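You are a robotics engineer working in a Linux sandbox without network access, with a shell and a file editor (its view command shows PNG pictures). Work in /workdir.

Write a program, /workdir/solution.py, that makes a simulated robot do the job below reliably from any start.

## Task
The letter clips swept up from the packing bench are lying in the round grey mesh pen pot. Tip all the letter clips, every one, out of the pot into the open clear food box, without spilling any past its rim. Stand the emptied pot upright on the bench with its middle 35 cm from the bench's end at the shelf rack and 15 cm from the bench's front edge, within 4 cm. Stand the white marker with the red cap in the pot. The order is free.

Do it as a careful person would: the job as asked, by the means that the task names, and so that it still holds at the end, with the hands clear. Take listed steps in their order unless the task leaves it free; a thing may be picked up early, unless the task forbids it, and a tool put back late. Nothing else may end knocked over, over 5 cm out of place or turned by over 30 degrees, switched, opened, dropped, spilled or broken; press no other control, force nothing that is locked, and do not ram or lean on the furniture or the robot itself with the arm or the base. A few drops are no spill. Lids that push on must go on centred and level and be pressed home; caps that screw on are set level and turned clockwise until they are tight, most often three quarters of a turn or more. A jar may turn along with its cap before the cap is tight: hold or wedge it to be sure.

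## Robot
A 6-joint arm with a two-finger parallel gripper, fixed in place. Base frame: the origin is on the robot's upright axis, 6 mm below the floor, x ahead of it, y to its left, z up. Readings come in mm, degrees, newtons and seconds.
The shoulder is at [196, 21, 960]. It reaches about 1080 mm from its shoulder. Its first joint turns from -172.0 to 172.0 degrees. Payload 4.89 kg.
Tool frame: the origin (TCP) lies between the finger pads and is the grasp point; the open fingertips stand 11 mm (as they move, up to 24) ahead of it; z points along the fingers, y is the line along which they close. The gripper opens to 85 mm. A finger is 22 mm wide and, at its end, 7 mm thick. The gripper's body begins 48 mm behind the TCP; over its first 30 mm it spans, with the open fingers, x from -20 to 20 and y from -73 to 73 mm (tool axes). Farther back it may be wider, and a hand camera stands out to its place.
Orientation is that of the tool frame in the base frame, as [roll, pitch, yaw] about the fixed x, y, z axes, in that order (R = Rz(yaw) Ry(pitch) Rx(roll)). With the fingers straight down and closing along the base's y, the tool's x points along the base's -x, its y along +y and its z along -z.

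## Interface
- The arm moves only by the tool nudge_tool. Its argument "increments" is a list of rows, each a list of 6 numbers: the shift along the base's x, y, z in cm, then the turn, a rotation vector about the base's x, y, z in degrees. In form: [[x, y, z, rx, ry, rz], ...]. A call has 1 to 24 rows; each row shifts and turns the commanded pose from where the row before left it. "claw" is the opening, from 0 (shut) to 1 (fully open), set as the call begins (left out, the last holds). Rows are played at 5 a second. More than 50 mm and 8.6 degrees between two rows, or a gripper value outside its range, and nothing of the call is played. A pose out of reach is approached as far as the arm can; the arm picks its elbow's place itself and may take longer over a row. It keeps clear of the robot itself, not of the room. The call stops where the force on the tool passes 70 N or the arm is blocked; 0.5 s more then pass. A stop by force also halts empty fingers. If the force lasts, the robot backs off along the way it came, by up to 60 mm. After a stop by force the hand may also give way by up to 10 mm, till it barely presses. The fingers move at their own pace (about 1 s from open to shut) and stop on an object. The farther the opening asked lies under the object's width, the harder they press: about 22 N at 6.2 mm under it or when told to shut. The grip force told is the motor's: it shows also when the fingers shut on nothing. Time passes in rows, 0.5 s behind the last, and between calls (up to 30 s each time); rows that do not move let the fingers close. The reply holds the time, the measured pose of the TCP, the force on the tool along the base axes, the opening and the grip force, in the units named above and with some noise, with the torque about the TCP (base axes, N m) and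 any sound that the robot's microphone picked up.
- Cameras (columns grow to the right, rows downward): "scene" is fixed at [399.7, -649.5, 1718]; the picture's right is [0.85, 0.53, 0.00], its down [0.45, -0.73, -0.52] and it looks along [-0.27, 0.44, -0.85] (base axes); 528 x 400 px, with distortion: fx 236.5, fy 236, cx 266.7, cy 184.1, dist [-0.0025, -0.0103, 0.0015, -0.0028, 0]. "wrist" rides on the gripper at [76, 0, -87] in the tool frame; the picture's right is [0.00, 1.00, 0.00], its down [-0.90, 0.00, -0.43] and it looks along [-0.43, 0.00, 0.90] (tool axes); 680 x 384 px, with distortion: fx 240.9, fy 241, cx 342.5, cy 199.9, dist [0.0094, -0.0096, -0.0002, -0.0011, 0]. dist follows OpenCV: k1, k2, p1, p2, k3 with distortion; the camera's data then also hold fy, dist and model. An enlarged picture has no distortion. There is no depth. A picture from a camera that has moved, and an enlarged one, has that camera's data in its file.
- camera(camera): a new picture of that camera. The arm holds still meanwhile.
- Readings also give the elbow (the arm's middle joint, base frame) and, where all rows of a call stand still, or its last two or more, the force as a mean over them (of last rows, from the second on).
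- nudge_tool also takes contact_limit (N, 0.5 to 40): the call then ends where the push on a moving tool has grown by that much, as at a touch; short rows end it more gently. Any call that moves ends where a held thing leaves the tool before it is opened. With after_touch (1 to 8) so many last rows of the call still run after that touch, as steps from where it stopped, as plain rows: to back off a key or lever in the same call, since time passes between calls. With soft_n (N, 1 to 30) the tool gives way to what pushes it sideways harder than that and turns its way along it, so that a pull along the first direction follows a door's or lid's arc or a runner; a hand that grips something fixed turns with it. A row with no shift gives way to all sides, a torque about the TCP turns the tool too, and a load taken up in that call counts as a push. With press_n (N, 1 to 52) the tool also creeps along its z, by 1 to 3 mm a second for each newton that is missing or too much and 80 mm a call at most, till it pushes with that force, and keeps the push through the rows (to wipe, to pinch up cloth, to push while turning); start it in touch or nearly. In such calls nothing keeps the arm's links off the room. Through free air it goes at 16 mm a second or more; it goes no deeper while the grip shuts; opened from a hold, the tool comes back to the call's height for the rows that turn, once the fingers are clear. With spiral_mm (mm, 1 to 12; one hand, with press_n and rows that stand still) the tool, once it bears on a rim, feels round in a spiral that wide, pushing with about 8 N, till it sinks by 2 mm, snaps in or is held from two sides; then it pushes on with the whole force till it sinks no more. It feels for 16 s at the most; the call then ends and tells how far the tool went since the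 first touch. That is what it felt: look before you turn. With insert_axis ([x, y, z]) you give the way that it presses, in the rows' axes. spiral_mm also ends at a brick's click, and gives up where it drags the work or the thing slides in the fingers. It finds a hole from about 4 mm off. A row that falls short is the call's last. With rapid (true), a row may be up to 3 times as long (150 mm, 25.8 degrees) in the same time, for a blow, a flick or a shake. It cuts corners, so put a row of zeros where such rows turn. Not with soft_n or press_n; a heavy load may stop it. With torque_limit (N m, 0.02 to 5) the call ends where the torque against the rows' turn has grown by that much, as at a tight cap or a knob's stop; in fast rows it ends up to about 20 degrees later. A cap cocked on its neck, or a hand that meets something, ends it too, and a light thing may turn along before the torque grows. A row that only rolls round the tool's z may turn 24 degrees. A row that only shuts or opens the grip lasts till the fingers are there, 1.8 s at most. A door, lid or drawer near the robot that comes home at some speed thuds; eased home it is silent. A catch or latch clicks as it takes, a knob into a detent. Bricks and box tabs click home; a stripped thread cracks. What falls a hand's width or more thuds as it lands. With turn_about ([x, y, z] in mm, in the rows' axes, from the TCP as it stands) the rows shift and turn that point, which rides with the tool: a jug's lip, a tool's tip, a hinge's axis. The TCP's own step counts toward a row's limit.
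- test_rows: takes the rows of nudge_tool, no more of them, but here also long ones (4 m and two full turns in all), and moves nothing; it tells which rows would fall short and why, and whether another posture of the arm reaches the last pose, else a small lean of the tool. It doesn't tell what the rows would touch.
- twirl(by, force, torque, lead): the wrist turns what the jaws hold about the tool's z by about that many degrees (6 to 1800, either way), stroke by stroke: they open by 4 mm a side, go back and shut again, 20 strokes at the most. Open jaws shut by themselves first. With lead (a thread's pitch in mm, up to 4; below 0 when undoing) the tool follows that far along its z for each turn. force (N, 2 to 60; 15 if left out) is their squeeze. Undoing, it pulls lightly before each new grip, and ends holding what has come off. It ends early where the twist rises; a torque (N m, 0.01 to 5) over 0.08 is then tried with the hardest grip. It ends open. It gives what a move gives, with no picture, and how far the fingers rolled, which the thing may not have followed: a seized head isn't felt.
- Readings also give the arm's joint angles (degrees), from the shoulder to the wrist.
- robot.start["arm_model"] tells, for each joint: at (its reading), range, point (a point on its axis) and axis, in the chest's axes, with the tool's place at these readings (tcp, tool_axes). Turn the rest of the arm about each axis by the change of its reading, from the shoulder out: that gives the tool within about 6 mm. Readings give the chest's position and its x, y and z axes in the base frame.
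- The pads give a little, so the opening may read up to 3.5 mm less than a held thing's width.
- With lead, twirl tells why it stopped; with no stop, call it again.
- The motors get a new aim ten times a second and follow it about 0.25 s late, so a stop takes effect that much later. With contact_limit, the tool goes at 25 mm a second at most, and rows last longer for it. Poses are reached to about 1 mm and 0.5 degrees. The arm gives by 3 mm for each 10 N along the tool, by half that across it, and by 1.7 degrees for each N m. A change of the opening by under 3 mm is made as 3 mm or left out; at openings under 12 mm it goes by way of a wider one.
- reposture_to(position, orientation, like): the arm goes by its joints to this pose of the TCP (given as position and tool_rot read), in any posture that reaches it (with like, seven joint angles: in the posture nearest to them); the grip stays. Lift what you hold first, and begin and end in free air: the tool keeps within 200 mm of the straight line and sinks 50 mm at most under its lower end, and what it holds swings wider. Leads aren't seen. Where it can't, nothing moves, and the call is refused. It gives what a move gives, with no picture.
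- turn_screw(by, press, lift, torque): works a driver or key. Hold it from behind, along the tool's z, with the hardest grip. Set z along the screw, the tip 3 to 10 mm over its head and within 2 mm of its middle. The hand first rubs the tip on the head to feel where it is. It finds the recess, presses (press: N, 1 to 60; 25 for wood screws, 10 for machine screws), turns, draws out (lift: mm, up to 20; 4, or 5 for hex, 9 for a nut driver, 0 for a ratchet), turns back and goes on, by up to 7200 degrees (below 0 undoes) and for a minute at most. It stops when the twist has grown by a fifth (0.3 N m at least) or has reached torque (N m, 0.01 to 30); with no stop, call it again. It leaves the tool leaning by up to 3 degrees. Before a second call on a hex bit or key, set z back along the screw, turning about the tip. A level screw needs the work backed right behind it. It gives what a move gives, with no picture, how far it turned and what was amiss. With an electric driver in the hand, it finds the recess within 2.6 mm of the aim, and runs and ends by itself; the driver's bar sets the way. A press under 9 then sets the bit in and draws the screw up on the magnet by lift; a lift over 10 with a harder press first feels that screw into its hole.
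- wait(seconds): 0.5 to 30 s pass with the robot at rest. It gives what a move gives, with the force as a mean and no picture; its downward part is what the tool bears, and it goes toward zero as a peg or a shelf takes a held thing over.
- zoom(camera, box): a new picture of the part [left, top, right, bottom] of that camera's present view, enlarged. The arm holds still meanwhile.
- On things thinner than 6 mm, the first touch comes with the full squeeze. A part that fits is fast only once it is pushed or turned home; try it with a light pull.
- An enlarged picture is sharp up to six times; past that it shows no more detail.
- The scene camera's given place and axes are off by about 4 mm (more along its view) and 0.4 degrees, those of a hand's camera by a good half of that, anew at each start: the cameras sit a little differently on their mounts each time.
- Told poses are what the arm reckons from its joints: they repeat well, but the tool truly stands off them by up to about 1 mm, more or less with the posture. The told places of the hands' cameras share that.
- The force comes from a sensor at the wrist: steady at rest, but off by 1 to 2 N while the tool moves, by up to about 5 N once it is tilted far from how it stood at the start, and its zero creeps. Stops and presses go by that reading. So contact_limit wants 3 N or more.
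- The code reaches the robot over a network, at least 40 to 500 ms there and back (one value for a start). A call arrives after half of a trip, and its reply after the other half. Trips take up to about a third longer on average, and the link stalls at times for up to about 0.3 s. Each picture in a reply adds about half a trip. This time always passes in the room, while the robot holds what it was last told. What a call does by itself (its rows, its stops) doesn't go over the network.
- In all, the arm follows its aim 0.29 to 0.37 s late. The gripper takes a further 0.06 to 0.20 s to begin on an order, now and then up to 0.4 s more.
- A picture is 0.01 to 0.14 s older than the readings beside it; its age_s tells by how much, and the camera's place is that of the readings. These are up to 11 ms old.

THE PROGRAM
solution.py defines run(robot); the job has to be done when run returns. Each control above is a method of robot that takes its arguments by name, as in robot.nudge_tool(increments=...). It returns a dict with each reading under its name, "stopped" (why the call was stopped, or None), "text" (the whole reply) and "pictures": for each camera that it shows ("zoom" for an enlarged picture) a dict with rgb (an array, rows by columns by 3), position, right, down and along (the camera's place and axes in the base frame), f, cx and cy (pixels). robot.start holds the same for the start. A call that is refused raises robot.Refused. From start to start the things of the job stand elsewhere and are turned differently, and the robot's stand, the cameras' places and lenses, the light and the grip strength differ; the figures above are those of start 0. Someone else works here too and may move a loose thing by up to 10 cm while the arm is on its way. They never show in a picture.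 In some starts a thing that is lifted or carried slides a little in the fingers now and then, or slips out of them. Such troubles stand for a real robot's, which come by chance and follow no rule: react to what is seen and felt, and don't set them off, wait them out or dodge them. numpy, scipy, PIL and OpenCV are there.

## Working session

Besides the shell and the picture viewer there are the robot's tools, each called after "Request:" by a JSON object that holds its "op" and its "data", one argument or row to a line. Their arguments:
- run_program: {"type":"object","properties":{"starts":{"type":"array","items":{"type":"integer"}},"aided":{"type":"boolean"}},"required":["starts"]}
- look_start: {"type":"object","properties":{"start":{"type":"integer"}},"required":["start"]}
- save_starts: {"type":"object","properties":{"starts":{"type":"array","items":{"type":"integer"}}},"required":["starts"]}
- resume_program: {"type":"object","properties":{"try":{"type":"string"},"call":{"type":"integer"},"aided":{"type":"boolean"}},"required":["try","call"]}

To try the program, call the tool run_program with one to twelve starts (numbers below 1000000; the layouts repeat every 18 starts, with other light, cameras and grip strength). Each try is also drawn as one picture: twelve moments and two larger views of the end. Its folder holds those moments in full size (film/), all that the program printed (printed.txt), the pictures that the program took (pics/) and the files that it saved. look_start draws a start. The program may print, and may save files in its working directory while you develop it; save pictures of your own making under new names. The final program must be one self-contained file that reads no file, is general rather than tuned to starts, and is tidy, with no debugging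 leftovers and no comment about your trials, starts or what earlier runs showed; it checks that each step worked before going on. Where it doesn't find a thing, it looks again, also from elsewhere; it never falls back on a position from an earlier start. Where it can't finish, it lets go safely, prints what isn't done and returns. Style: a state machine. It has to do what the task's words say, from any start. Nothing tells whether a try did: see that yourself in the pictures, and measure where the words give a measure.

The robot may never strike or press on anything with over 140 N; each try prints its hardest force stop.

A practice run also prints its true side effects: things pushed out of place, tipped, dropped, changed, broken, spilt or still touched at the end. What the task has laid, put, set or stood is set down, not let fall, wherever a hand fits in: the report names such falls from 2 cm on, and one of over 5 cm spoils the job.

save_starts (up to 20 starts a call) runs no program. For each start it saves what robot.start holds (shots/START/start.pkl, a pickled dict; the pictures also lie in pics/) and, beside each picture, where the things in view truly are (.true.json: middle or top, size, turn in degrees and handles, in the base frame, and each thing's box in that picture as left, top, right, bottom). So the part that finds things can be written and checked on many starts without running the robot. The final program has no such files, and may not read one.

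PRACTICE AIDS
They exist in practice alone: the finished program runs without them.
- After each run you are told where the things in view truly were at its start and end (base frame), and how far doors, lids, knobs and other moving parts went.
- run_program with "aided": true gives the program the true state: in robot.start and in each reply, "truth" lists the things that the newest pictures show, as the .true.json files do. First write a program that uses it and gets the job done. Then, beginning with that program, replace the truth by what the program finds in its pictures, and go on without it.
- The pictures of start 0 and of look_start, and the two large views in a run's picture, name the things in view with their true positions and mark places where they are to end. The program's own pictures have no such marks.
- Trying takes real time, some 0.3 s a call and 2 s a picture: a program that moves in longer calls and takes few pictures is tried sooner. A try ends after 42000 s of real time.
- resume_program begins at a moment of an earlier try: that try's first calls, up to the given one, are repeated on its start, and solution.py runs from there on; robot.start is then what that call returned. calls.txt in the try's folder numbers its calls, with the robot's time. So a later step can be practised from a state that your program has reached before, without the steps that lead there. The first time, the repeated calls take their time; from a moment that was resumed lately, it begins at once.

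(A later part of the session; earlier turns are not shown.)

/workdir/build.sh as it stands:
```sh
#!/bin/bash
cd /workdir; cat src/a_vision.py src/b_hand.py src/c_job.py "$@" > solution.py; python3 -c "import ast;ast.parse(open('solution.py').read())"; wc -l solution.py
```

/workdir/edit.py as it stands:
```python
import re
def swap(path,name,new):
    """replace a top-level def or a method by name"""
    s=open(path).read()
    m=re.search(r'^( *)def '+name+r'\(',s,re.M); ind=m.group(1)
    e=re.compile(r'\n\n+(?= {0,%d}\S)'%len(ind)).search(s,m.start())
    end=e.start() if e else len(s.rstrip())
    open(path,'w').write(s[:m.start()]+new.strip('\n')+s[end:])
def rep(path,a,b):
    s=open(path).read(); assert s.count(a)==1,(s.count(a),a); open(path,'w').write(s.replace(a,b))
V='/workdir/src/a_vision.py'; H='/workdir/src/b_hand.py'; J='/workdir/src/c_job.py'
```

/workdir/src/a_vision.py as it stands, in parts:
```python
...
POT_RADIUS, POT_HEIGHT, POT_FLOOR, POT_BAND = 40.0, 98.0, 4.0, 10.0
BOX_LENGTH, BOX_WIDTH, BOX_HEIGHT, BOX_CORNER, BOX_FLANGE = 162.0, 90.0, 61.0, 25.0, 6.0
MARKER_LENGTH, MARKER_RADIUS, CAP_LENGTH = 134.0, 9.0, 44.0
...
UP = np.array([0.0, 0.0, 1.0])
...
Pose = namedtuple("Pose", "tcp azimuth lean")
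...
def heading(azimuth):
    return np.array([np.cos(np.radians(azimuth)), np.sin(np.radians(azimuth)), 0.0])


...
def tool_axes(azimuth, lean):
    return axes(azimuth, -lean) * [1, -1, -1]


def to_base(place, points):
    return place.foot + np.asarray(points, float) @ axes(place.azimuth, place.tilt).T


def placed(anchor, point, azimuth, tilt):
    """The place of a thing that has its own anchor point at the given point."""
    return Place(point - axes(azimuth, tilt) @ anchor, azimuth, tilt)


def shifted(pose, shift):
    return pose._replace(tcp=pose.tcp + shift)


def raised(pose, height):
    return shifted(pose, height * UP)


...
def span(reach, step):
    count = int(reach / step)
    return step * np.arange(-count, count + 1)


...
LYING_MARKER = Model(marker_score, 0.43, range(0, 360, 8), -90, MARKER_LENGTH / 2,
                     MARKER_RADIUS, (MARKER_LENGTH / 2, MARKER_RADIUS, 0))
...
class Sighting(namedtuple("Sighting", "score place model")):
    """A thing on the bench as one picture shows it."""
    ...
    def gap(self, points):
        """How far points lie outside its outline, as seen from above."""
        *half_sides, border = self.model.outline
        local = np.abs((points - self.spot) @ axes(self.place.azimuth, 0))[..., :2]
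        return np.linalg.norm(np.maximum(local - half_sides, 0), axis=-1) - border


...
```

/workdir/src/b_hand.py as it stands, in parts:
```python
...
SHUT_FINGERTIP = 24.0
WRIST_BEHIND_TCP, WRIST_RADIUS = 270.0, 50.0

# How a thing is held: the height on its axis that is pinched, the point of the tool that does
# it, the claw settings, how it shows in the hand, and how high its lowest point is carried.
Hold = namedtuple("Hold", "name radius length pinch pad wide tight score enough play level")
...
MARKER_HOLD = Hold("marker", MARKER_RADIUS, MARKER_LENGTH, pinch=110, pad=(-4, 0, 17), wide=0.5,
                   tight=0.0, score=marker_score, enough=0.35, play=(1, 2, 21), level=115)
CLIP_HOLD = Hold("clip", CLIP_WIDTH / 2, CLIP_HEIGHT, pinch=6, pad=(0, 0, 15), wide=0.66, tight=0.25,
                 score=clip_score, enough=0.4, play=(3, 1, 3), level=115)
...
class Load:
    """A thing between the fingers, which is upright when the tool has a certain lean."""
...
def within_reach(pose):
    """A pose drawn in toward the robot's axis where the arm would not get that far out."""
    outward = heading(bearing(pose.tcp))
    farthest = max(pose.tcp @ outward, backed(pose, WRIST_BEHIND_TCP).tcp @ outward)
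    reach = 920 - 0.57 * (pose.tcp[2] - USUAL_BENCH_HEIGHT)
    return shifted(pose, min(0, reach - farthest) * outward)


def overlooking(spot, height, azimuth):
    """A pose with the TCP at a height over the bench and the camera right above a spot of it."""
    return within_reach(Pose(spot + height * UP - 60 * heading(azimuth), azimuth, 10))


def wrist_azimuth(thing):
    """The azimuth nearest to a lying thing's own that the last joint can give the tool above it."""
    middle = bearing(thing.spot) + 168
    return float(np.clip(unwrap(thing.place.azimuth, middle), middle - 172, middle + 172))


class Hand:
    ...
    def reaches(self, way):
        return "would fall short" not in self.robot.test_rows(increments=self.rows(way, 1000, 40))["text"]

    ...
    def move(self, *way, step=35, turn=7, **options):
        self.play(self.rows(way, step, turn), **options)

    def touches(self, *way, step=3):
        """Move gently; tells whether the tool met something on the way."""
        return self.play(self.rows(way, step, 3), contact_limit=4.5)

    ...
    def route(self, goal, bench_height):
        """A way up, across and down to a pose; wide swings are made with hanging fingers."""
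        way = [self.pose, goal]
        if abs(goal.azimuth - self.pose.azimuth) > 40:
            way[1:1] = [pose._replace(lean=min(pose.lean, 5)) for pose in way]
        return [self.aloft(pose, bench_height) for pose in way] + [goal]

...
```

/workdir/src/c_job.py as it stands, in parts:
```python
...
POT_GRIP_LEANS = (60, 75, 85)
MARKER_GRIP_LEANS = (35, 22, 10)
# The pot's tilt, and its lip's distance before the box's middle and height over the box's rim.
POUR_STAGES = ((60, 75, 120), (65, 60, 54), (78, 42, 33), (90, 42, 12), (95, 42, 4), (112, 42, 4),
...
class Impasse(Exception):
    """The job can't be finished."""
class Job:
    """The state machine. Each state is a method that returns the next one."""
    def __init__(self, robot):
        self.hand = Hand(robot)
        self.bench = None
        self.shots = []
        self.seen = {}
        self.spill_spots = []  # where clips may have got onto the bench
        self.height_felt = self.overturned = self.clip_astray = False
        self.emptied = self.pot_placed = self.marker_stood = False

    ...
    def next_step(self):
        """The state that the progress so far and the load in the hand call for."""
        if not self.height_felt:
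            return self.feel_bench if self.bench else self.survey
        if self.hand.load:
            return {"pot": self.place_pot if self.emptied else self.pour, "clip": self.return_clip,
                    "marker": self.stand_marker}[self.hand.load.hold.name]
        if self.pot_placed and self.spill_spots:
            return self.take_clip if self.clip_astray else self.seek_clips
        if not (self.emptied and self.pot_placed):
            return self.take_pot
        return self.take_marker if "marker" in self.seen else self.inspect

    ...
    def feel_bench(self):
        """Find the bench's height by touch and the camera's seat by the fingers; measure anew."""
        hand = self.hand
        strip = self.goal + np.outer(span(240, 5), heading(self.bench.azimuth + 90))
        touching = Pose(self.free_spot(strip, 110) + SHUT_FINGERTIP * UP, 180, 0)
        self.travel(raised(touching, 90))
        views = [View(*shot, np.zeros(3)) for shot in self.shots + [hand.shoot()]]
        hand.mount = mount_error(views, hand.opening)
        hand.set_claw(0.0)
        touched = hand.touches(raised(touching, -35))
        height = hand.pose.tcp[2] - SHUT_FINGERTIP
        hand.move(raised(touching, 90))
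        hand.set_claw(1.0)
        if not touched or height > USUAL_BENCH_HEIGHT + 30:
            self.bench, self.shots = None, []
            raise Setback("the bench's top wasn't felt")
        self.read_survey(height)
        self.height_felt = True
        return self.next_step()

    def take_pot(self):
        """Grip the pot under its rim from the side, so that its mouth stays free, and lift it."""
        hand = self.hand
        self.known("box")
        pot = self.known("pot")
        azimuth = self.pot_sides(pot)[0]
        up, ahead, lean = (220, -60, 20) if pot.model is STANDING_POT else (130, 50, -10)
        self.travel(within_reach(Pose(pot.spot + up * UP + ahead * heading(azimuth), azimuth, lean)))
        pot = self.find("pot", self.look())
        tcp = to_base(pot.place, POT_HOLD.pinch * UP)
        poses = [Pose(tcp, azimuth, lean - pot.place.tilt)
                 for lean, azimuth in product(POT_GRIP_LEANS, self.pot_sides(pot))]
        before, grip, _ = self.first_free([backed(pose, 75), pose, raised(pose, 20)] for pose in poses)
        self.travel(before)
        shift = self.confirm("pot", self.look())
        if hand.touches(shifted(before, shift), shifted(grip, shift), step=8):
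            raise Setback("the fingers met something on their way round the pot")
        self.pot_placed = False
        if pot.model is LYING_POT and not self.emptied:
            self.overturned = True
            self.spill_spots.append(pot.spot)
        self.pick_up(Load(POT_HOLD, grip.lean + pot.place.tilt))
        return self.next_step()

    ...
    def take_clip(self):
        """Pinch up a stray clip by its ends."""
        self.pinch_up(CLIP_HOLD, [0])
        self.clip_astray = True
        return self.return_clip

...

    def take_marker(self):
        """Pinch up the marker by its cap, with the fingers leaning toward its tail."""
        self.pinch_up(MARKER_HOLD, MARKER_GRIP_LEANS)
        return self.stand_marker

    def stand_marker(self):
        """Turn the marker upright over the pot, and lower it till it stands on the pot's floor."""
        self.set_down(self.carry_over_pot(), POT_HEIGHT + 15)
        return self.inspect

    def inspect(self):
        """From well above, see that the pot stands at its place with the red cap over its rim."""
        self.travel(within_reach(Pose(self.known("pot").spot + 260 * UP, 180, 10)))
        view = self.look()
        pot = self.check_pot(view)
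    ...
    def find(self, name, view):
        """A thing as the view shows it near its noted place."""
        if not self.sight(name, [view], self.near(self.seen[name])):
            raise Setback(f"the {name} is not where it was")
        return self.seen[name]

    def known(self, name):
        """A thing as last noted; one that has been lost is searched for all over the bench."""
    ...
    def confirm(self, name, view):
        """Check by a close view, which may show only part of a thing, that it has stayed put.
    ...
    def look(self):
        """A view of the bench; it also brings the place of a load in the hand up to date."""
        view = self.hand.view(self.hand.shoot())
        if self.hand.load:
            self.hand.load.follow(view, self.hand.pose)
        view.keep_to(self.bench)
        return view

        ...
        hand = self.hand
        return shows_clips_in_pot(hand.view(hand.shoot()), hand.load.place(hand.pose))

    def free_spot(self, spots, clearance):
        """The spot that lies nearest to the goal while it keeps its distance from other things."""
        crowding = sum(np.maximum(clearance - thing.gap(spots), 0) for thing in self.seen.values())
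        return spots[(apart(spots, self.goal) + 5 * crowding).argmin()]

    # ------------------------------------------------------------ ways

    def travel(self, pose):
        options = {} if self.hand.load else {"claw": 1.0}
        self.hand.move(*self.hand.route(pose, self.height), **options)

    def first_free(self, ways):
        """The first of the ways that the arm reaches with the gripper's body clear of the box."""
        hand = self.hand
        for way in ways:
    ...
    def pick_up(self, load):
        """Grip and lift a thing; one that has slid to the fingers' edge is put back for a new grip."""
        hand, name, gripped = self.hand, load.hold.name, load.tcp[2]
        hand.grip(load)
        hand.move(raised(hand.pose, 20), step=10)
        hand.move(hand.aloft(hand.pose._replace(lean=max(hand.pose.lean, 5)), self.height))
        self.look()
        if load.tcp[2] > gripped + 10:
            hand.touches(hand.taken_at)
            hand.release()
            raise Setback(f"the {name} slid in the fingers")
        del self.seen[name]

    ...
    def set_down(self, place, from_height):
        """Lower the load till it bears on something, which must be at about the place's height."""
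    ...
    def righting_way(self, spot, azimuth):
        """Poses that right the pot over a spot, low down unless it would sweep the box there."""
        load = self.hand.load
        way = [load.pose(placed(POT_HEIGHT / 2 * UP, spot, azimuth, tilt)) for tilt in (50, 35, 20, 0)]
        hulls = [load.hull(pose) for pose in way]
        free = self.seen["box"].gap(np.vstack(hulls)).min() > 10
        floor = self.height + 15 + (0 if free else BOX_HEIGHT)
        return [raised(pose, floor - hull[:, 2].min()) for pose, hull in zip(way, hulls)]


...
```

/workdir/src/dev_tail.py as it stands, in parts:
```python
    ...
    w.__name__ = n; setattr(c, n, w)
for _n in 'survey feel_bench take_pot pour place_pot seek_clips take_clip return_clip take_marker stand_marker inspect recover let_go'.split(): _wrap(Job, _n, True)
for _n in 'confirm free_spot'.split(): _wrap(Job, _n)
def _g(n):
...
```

```bash
cd /workdir && cat > e1.py <<'E'
from edit import *
rep(H,'''WRIST_BEHIND_TCP, WRIST_RADIUS = 270.0, 50.0
''','''WRIST_BEHIND_TCP, WRIST_RADIUS = 270.0, 50.0
HALF_OPEN_FLANKS = np.array([(x, side * y, z) for x, side in product((-20, 0, 20), (-1, 1))
                             for y, z in ((30, 20), (45, -20), (55, -35), (64, -50), (64, -70))])
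''')
rep(J,'''MARKER_GRIP_LEANS = (35, 22, 10)
''','''MARKER_GRIPS = ((MARKER_HOLD.pinch, 35), (67, 0), (15, 0), (120, 0))  # pinch point and lean
''')
rep(J,'''        self.height_felt = self.overturned''','''        self.misses = 0  # grips in a row that closed on nothing
        self.height_felt = self.overturned''')
rep(J,'''        if self.hand.load:
            return {"pot": self.place_pot if self.emptied else self.pour, "clip": self.return_clip,
                    "marker": self.stand_marker}[self.hand.load.hold.name]
''','''        load = self.hand.load
        if load:
            fits_pot = load.tcp[2] > POT_HEIGHT and load.upright_lean > -62
            return {"pot": self.place_pot if self.emptied else self.pour, "clip": self.return_clip,
                    "marker": self.stand_marker if fits_pot else self.shift_marker}[load.hold.name]
''')
rep(J,'''        strip = self.goal + np.outer(span(240, 5), heading(self.bench.azimuth + 90))
        touching = Pose(self.free_spot(strip, 110) + SHUT_FINGERTIP * UP, 180, 0)
''','''        touching = Pose(self.open_space() + SHUT_FINGERTIP * UP, 180, 0)
''')
rep(J,'''    # ------------------------------------------------------------ ways
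''','''    def open_space(self):
        """A spot along the front of the bench with room for the hand all round."""
        return self.free_spot(self.goal + np.outer(span(240, 5), heading(self.bench.azimuth + 90)), 115)

    # ------------------------------------------------------------ ways
''')
rep(J,'self.pinch_up(CLIP_HOLD, [0])','self.pinch_up(CLIP_HOLD, [(CLIP_HOLD.pinch, 0)])')
swap(J,'take_marker','''
    def take_marker(self):
        """Pinch up the marker by its cap with the fingers leaning toward its tail, if there is room."""
        self.pinch_up(MARKER_HOLD, MARKER_GRIPS)
        return self.next_step()

    def shift_marker(self):
        """Lay the marker down where there is room to take it by its cap."""
        place = placed(MARKER_LENGTH / 2 * UP, self.open_space() + MARKER_RADIUS * UP, 180, -90)
        self.travel(raised(self.hand.load.pose(place), 50))
        self.set_down(place, 14)
        self.seen["marker"] = Sighting(0, place, LYING_MARKER)
        return self.take_marker
''')
swap(J,'first_free','''
    def first_free(self, choices, way_of=list):
        """The first choice whose way the arm reaches with the gripper's body clear of the box."""
        hand = self.hand
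        for choice in choices:
            way = way_of(choice)
            if all(map(self.clears_box, way)) and hand.reaches(hand.route(way[0], self.height) + way[1:]):
                return choice
        raise Impasse("the arm can't reach where it has to go")

    def overlap(self, pose):
        """How deep the half-open fingers and their knuckles would cut into the box or the pot."""
        points = pose.tcp + HALF_OPEN_FLANKS @ tool_axes(pose.azimuth, pose.lean).T
        return max(np.minimum(-self.seen[name].gap(points), self.height + top - points[:, 2]).max()
                   for name, top in (("box", BOX_HEIGHT), ("pot", POT_HEIGHT)) if name in self.seen)
''')
rep(J,'''        hand.grip(load)
''','''        self.misses += 1
        hand.grip(load)
        self.misses = 0
''')
swap(J,'pinch_up','''
    def pinch_up(self, hold, grips):
        """With the fingertips astride a low thing, feel for what it lies on; then pick it up.

        The first of the grips that has room is used, and after a miss the next one.
        """
        hand = self.hand
        thing = self.known(hold.name)
        self.travel(overlooking(thing.spot, 130, wrist_azimuth(thing)))
        thing = self.find(hold.name, self.look())
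        tilt = thing.place.tilt

        def way(load):
            pinch = load.hold.pinch * UP
            pose = load.pose(placed(pinch, to_base(thing.place, pinch), wrist_azimuth(thing), tilt))
            return [raised(pose, 30), pose]

        loads = [Load(hold._replace(pinch=pinch), lean + tilt)
                 for pinch, lean in np.roll(grips, -self.misses, axis=0)]
        load = self.first_free(sorted(loads, key=lambda load: max(3, self.overlap(way(load)[1]))), way)
        above, grip = way(load)
        hand.move(within_reach(raised(above, 35)), claw=hold.wide)
        hand.touches(above, step=8)
        grip = shifted(grip, self.confirm(hold.name, self.look()))
        hand.touches(raised(grip, 25), raised(grip, -10))
        hand.move(raised(hand.pose, 4))
        self.pick_up(load)
''')
rep('src/dev_tail.py','take_marker stand_marker','take_marker shift_marker stand_marker')
rep('src/dev_tail.py',"'confirm free_spot'","'confirm free_spot overlap'")
E
python3 e1.py && ./build.sh src/dev_tail.py
```

```text
1099 solution.py
```

Request:
{"op": "resume_program", "data": {
  "try": "032_start73",
  "call": 70
}}

```text
start 73: the program ran to its end; ended at 365 s after 96 calls; force stops 0; side effects: none; picture: runs/033_start73/film.png
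truly, at the start (base frame, mm): pen pot middle [694.0, -364.0, 952.0], turned 90.0 degrees; food box middle [699.0, -177.0, 934.0], turned -64.0 degrees; letter clip middle [692.0, -364.0, 913.0], turned 90.0 degrees; packing bench top [906.0, -334.0, 903.0], turned -91.0 degrees; marker pen middle [884.0, -52.0, 912.0], turned -1.0 degrees
truly, at the end (base frame, mm): pen pot middle [661.0, 117.0, 952.0], turned 61.0 degrees; food box middle [700.0, -175.0, 934.0], turned -64.0 degrees; letter clip middle [687.0, -182.0, 917.0], turned -149.0 degrees; letter clip middle [712.0, -162.0, 920.0], turned -153.0 degrees; letter clip middle [680.0, -134.0, 913.0], turned -154.0 degrees; packing bench top [906.0, -334.0, 903.0], turned -91.0 degrees; marker pen middle [661.0, 115.0, 967.0], turned 100.0 degrees; marker cap middle [661.0, 117.0, 1019.0], turned 100.0 degrees; clip tail middle [678.0, -130.0, 918.0], turned to -0.0 degrees (shut 0.0, open 22.0); clip tail middle [711.0, -160.0, 926.0], turned to -0.0 degrees (shut 0.0, open 22.0); cleaning cloth middle [902.0, 266.0, 916.0], its own corners [[825.0, 336.0, 906.0], [821.0, 322.0, 912.0], [814.0, 323.0, 918.0], [834.0, 336.0, 924.0]], 28% lying open; clip tail middle [689.0, -185.0, 912.0], turned to -0.0 degrees (shut 0.0, open 22.0); top drawer middle [754.0, 110.0, 773.0], slid to 0.0 (shut 0.0, open 475.0)
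truly, parts that move: clip tail turns from 0 (shut) to 22 (open) degrees: -0 at the start, -0 to -0 on the way, -0 at the end; top drawer slides from 0 (shut) to 475 (open) mm: 0 at the start, 0 to 0 on the way, 0 at the end; second drawer slides from 0 (shut) to 475 (open) mm: 0 at the start, 0 to 0 on the way, 0 at the end; kitchen scale tare button slides from 0 (shut) to 2 (open) mm: -0 at the start, -0 to -0 on the way, -0 at the end; clip tail turns from 0 (shut) to 22 (open) degrees: -0 at the start, -0 to -0 on the way, -0 at the end; clip tail turns from 0 (shut) to 22 (open) degrees: -0 at the start, -0 to -0 on the way, -0 at the end; clip tail turns from 0 (shut) to 22 (open) degrees: -0 at the start, -0 to -0 on the way, -0 at the end; spray bottle trigger turns from 0 (shut) to 20 (open) degrees: -0 at the start, -0 to -0 on the way, -0 at the end
Setback in take_pot: the pot slipped out of the fingers
Setback in shift_marker: the marker slipped out of the fingers
Not sure that every clip is in the box: the full pot fell over, and one may be lost.
goal [660.5 118.  903.4]
```

```bash
cd /workdir && sed -n '/== take_marker/,$p' runs/033_start73/log.txt | cut -c1-90 | grep -v 'pic\|confirm' | head -42
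```

```text
== take_marker
  t295.4 [ 759.  -136.3 1033.3] 78 10 w 85.3 F [-0.1, 0.2, 1.0]  
     match marker 0.71 [773.2 -76.1 903.4] az78
   overlap [ 763.3 -124.5  928.6] 78 35 -> 19.14
   overlap [774.1 -72.2 929.4] 78 0 -> -15.00
   overlap [784.5 -21.2 929.4] 78 0 -> -66.61
   overlap [ 763.4 -124.1  929.4] 78 0 -> 14.22
  t298.3 [774.  -72.9 994.4] 78 0 w 42.4 F [0.0, 0.0, 1.3]  
  t300.5 [774.2 -72.4 959.1] 79 -0 w 42.4 F [-0.2, 0.5, 1.4]  
     match marker 0.70 [772.8 -75.5 903.4] az79
  t304.8 [774.2 -71.3 925.6] 78 0 w 42.9 F [0.0, -0.1, 2.0] stopped in row 14: the force o
  t305.9 [774.4 -71.4 929.7] 78 0 w 42.4 F [0.1, 0.6, 0.9]  
  t308.3 [774.5 -71.5 929.2] 79 0 w 17.3 F [0.1, 0.3, 1.1]  
  t309.6 [774.  -71.2 949.6] 78 0 w 17.3 F [-0.1, 0.6, 0.3]  
  t311.0 [ 774.1  -71.4 1050.3] 79 5 w 17.3 F [-0.1, 0.2, -0.2]  
     follow 0.38 [17.5 -0.6 62.5] -91.5
== shift_marker
   free_spot . 115 -> [665.9 272.9 903.4]
  t315.5 [ 666.9  259.1 1044.9] 176 -1 w 0.0 F [-0.4, -0.1, 1.0] stopped in row 17: the he
== recover
== inspect
  t320.8 [ 660.4  119.  1163.3] 180 10 w 85.3 F [-0.4, 1.3, 0.8]  
     match standing_pot 0.58 [661.9 116.4 903.4] az0
     match marker 0.68 [696.9 241.8 903.4] az161
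     solid_area 0
== take_marker
  t323.8 [ 754.4  221.6 1032.8] 161 10 w 85.3 F [-0.4, 0.9, 0.5]  
     match marker 0.71 [697.9 244.8 903.4] az160
   overlap [744.4 227.9 928.6] 160 35 -> -46.19
   overlap [694.2 246.2 929.4] 160 0 -> -29.22
   overlap [645.3 264.  929.4] 160 0 -> -42.95
   overlap [744.  228.1 929.4] 160 0 -> -31.52
  t326.6 [714.1 219.1 994.7] 160 35 w 42.9 F [-0.2, 2.0, -1.1]  
  t329.5 [744.8 227.6 958.4] 160 35 w 42.9 F [-0.6, 1.7, -0.8]  
     match marker 0.72 [697.5 245.2 903.4] az160
  t333.5 [744.3 228.7 927.7] 160 35 w 42.9 F [-0.4, 1.9, 0.0] stopped in row 13: the force
  t334.5 [744.6 228.5 932.1] 160 35 w 42.9 F [-0.4, 1.9, -1.5]  
  t337.0 [744.5 228.5 932. ] 160 35 w 20.0 F [-0.5, 2.1, -1.2]  
  t338.2 [744.  228.5 951.9] 160 35 w 20.0 F [-0.3, 2.0, -1.6]  
  t339.9 [ 688.1  210.9 1044.2] 160 35 w 20.0 F [0.1, 2.2, -1.5]  
     follow 0.64 [ 17.2  -1.  119.6] -53.0
== stand_marker
```

Request:
{"op": "resume_program", "data": {
  "try": "026_start43",
  "call": 57
}}

```text
start 43: the program ran to its end; ended at 320 s after 88 calls; force stops 0; side effects: none; picture: runs/034_start43/film.png
truly, at the start (base frame, mm): pen pot middle [614.0, -382.0, 950.0], turned 93.0 degrees; food box middle [707.0, -5.0, 931.0], turned 64.0 degrees; letter clip middle [612.0, -382.0, 910.0], turned 93.0 degrees; letter clip middle [612.0, -382.0, 923.0], turned 93.0 degrees; letter clip middle [612.0, -382.0, 936.0], turned 93.0 degrees; packing bench top [868.0, -299.0, 901.0], turned -89.0 degrees; marker pen middle [833.0, -19.0, 910.0], turned 1.0 degrees
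truly, at the end (base frame, mm): pen pot middle [603.0, 144.0, 950.0], turned -6.0 degrees; food box middle [707.0, -5.0, 931.0], turned 63.0 degrees; letter clip middle [733.0, 30.0, 912.0], turned 6.0 degrees; letter clip middle [716.0, -20.0, 918.0], turned -34.0 degrees; letter clip middle [688.0, -47.0, 910.0], turned -34.0 degrees; packing bench top [868.0, -299.0, 901.0], turned -89.0 degrees; marker pen middle [602.0, 143.0, 964.0], turned 46.0 degrees; marker cap middle [602.0, 144.0, 1016.0], turned 46.0 degrees; clip tail middle [732.0, 34.0, 906.0], turned to -0.0 degrees (shut 0.0, open 22.0); clip tail middle [715.0, -21.0, 924.0], turned to -0.0 degrees (shut 0.0, open 22.0); clip tail middle [685.0, -50.0, 916.0], turned to -0.0 degrees (shut 0.0, open 22.0); cleaning cloth middle [837.0, 300.0, 913.0], its own corners [[757.0, 366.0, 904.0], [754.0, 352.0, 909.0], [746.0, 353.0, 915.0], [766.0, 367.0, 921.0]], 28% lying open; top drawer middle [697.0, 138.0, 771.0], slid to 0.0 (shut 0.0, open 475.0)
truly, parts that move: clip tail turns from 0 (shut) to 22 (open) degrees: -0 at the start, -0 to -0 on the way, -0 at the end; clip tail turns from 0 (shut) to 22 (open) degrees: -0 at the start, -0 to -0 on the way, -0 at the end; clip tail turns from 0 (shut) to 22 (open) degrees: -0 at the start, -0 to -0 on the way, -0 at the end; top drawer slides from 0 (shut) to 475 (open) mm: 0 at the start, 0 to 0 on the way, 0 at the end; second drawer slides from 0 (shut) to 475 (open) mm: 0 at the start, 0 to 0 on the way, 0 at the end; kitchen scale tare button slides from 0 (shut) to 2 (open) mm: -0 at the start, -0 to -0 on the way, -0 at the end; spray bottle trigger turns from 0 (shut) to 20 (open) degrees: -0 at the start, -0 to -0 on the way, -0 at the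 end
Setback in shift_marker: the marker slipped out of the fingers
The job is done.
goal [602.2 144.9 900.3]
```

```bash
cd /workdir && sed -n '/== take_marker/,$p' runs/034_start43/log.txt | cut -c1-90 | grep -v 'pic\|confirm\|overlap' | sed -n '7,20p'; python3 - <<'E'
from edit import *
rep(J,'hand.move(raised(hand.pose, 4))','hand.move(raised(hand.pose, 2.5))')
E
cat > src/dev_shift.py <<'E'
_otm = Job.take_marker; _cnt = [1, 2, 3]
def _tm(s):
    if _cnt: s.misses = _cnt.pop(0)
    return _otm(s)
_tm.__name__ = 'take_marker'; Job.take_marker = _tm
E
./build.sh src/dev_tail.py src/dev_shift.py
```

```text
  t257.9 [812.6 -60.8 922.7] 37 0 w 42.9 F [0.3, -0.5, 1.4] stopped in row 14: the force o
  t258.9 [812.4 -60.9 926.9] 37 0 w 42.9 F [0.2, 0.0, -0.2]  
  t261.3 [812.4 -61.  927.1] 37 -0 w 17.7 F [-0.5, -0.7, 0.5]  
  t262.4 [812.4 -60.9 947. ] 37 -0 w 17.7 F [0.0, -0.5, -0.3]  
  t263.8 [ 812.2  -60.6 1046.9] 37 5 w 17.7 F [-0.1, -0.1, -0.5]  
     follow 0.38 [18.4 -0.4 65.9] -85.5
== shift_marker
   free_spot . 115 -> [600.1 299.9 900.3]
  t269.8 [ 597.8  300.6 1042.8] 180 5 w 0.0 F [0.1, -0.6, -0.2] stopped in row 24: the hel
== recover
== inspect
  t274.8 [ 603.   143.9 1160.6] 180 10 w 85.3 F [0.3, 0.2, -0.3]  
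     match standing_pot 0.56 [603.8 142.5 900.3] az0
     match marker 0.18 [625.4 254.5 900.3] az229
1104 solution.py
```

Request:
{"op": "resume_program", "data": {
  "try": "032_start68",
  "call": 1
}}

```text
start 68: the program ran to its end; ended at 259 s after 123 calls; force stops 0; side effects: none; picture: runs/035_start68/film.png
truly, at the start (base frame, mm): pen pot middle [680.0, -187.0, 951.0], turned 148.0 degrees; food box middle [598.0, -20.0, 932.0], turned -178.0 degrees; letter clip middle [679.0, -188.0, 912.0], turned 148.0 degrees; letter clip middle [679.0, -188.0, 925.0], turned 148.0 degrees; letter clip middle [679.0, -188.0, 937.0], turned 148.0 degrees; packing bench top [945.0, -276.0, 902.0], turned -89.0 degrees; marker pen middle [911.0, 4.0, 911.0], turned 1.0 degrees
truly, at the end (base frame, mm): pen pot middle [676.0, 169.0, 951.0], turned -178.0 degrees; food box middle [598.0, -20.0, 932.0], turned -178.0 degrees; letter clip middle [588.0, -9.0, 924.0], turned 150.0 degrees; letter clip middle [567.0, -38.0, 924.0], turned -88.0 degrees; packing bench top [945.0, -276.0, 902.0], turned -89.0 degrees; marker pen middle [675.0, 168.0, 966.0], turned 45.0 degrees; marker cap middle [676.0, 169.0, 1018.0], turned 45.0 degrees; clip tail middle [590.0, -3.0, 924.0], turned to -0.0 degrees (shut 0.0, open 22.0); clip tail middle [553.0, -11.0, 917.0], turned to -0.0 degrees (shut 0.0, open 22.0); clip tail middle [562.0, -40.0, 928.0], turned to -0.0 degrees (shut 0.0, open 22.0); cleaning cloth middle [916.0, 324.0, 914.0], its own corners [[836.0, 390.0, 905.0], [833.0, 376.0, 911.0], [826.0, 377.0, 916.0], [845.0, 390.0, 923.0]], 28% lying open; top drawer middle [775.0, 162.0, 772.0], slid to 0.0 (shut 0.0,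 open 475.0)
truly, parts that move: clip tail turns from 0 (shut) to 22 (open) degrees: -0 at the start, -0 to -0 on the way, -0 at the end; top drawer slides from 0 (shut) to 475 (open) mm: 0 at the start, 0 to 0 on the way, 0 at the end; second drawer slides from 0 (shut) to 475 (open) mm: 0 at the start, 0 to 0 on the way, 0 at the end; clip tail turns from 0 (shut) to 22 (open) degrees: -0 at the start, -0 to -0 on the way, -0 at the end; clip tail turns from 0 (shut) to 22 (open) degrees: -0 at the start, -0 to -0 on the way, -0 at the end; kitchen scale tare button slides from 0 (shut) to 2 (open) mm: -0 at the start, -0 to -0 on the way, -0 at the end; clip tail turns from 0 (shut) to 22 (open) degrees: -0 at the start, -0 to -0 on the way, -0 at the end; clip tail turns from 0 (shut) to 22 (open) degrees: -0 at the start, -0 to -0 on the way, -0 at the end
Setback in shift_marker: the marker slipped out of the fingers
The job is done.
goal [677.8 171.9 901.7]
```

```bash
cd /workdir && sed -n '/== take_marker/,$p' runs/035_start68/log.txt | cut -c1-90 | grep  '==\|w 1[0-9]\|w 2[0-9]\|w 0\|follow' | head -40;  sed -n '/== take_marker/,$p' runs/035_start68/log.txt | grep -B1 follow | grep pic | tr '\n' ' '
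```

```text
== take_marker
  t128.3 [911.    1.9 924. ] 92 -0 w 41.9 F [-0.3, -0.1, 1.3] stopped in row 14: the force
  t131.8 [910.9   1.9 926.3] 92 -0 w 17.6 F [-0.5, -0.4, 1.1]  
  t133.1 [910.7   2.  946.4] 92 -0 w 17.6 F [-0.4, -0.1, -0.5]  
  t134.7 [ 838.7    2.1 1049. ] 92 5 w 17.6 F [-0.2, 0.1, -0.3]  
     follow 0.41 [17.4 -1.3 62. ] -88.5
== shift_marker
  t139.6 [671.6 328.9 977.3] 180 2 w 17.6 F [-0.4, 0.2, 0.2]  
  t144.3 [670.6 327.4 926.7] 180 1 w 17.3 F [-0.2, 0.7, 0.8] stopped in row 21: the force 
== take_marker
  t159.5 [617.3 327.1 924. ] 180 -0 w 42.8 F [0.6, 0.2, 1.0] stopped in row 14: the force 
  t163.0 [617.2 327.  926.2] 180 -0 w 17.3 F [0.2, 0.0, 0.7]  
  t164.3 [617.3 327.  946. ] 180 -0 w 17.3 F [0.0, 0.0, -0.1]  
  t165.9 [ 617.2  327.3 1053.5] 180 5 w 17.3 F [-0.2, 0.5, -0.2]  
     follow 0.04 [17.  0. 11.] -90.0
== shift_marker
  t168.0 [620.3 327.  977.8] 180 -0 w 17.3 F [-0.1, 0.3, -0.1]  
  t169.7 [620.3 326.8 962.1] 180 0 w 0.0 F [0.1, 0.6, -0.1] stopped in row 6: the held thi
== recover
== inspect
== take_marker
  t198.1 [725.6 330.4 923.8] 180 0 w 42.5 F [-0.1, -0.5, 1.2] stopped in row 15: the force
  t201.6 [725.3 330.3 926.1] 180 0 w 20.3 F [-0.5, -0.3, 0.7]  
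  t202.8 [725.6 330.3 946.2] 180 0 w 20.3 F [-0.2, 0.1, -0.4]  
  t204.2 [ 725.3  330.2 1044.3] 180 5 w 20.3 F [-0.3, 0.3, -0.2]  
     follow 0.26 [ 17.   0. 116.] -90.0
== shift_marker
  t206.3 [725.3 327.  978. ] 180 0 w 20.3 F [-0.2, -0.3, -0.1]  
  t211.2 [725.4 327.  926.1] 180 0 w 20.3 F [-0.2, 0.3, 1.0] stopped in row 21: the force 
== take_marker
  t227.7 [723.4 326.6 926.3] 179 35 w 42.5 F [0.4, 1.2, -0.2] stopped in row 14: the force
  t231.2 [724.2 326.3 928.4] 179 35 w 20.3 F [0.4, 0.7, -0.8]  
  t232.4 [723.9 326.9 948.9] 179 35 w 20.3 F [0.2, 0.1, -1.1]  
  t234.1 [ 640.5  288.9 1041.4] 179 35 w 20.3 F [-0.2, 0.7, -1.0]  
     follow 0.59 [ 17.   -1.  119.3] -54.0
== stand_marker
  t237.5 [ 676.9  169.1 1147.6] 162 -20 w 20.3 F [-0.5, -0.8, 0.0]  
     follow 0.59 [ 17.3  -0.4 119.6] -53.0
  t240.3 [ 661.5  173.6 1143.1] 162 -53 w 20.3 F [-0.8, -2.9, -0.8]  
     follow 0.55 [ 18.8  -1.4 119.9] -54.0
   pic 16    pic 19    pic 24    pic 27    pic 28    pic 29 
```

```bash
cd /workdir && python3 - <<'E'
from edit import *
rep(J,'(67, 0), (15, 0), (120, 0))','(67, 0), (25, 0), (120, 0))')
E
./build.sh && awk 'length>110{print FNR": "length}' solution.py; grep -n -i 'pickle\|open(\|debug\|trial\|truth' solution.py; sed -n '/^class Job/,/    def survey/p' solution.py
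```

```text
1051 solution.py
class Job:
    """The state machine. Each state is a method that returns the next one."""

    def __init__(self, robot):
        self.hand = Hand(robot)
        self.bench = None
        self.shots = []
        self.seen = {}
        self.spill_spots = []  # where clips may have got onto the bench
        self.misses = 0  # grips in a row that closed on nothing
        self.height_felt = self.overturned = self.clip_astray = False
        self.emptied = self.pot_placed = self.marker_stood = False

    def run(self):
        state, visits = self.survey, Counter()
        while state:
            visits[state] += 1
            try:
                if visits[state] > ATTEMPTS:
                    raise Impasse(f"too many attempts at {state.__name__}")
                state = state()
            except (Setback, self.hand.robot.Refused) as trouble:
                print(f"Setback in {state.__name__}: {trouble}")
                state = self.recover
            except Impasse as reason:
                print(f"Giving up: {reason}")
                state = self.let_go
        self.report()

    def next_step(self):
        """The state that the progress so far and the load in the hand call for."""
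        if not self.height_felt:
            return self.feel_bench if self.bench else self.survey
        load = self.hand.load
        if load:
            fits_pot = load.tcp[2] > POT_HEIGHT and load.upright_lean > -62
            return {"pot": self.place_pot if self.emptied else self.pour, "clip": self.return_clip,
                    "marker": self.stand_marker if fits_pot else self.shift_marker}[load.hold.name]
        if self.pot_placed and self.spill_spots:
            return self.take_clip if self.clip_astray else self.seek_clips
        if not (self.emptied and self.pot_placed):
            return self.take_pot
        return self.take_marker if "marker" in self.seen else self.inspect

    def report(self):
        steps = {"tipping the clips into the box": self.emptied and not self.spill_spots,
                 "standing the pot at its place": self.pot_placed,
                 "standing the marker in the pot": self.marker_stood}
        undone = [step for step, done in steps.items() if not done]
        if undone:
            print("Not done: " + "; ".join(undone))
        if self.overturned:
            print("Not sure that every clip is in the box: the full pot fell over, and one may be lost.")
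        if not (undone or self.overturned):
            print("The job is done.")

    # ------------------------------------------------------------ states

    def survey(self):
```

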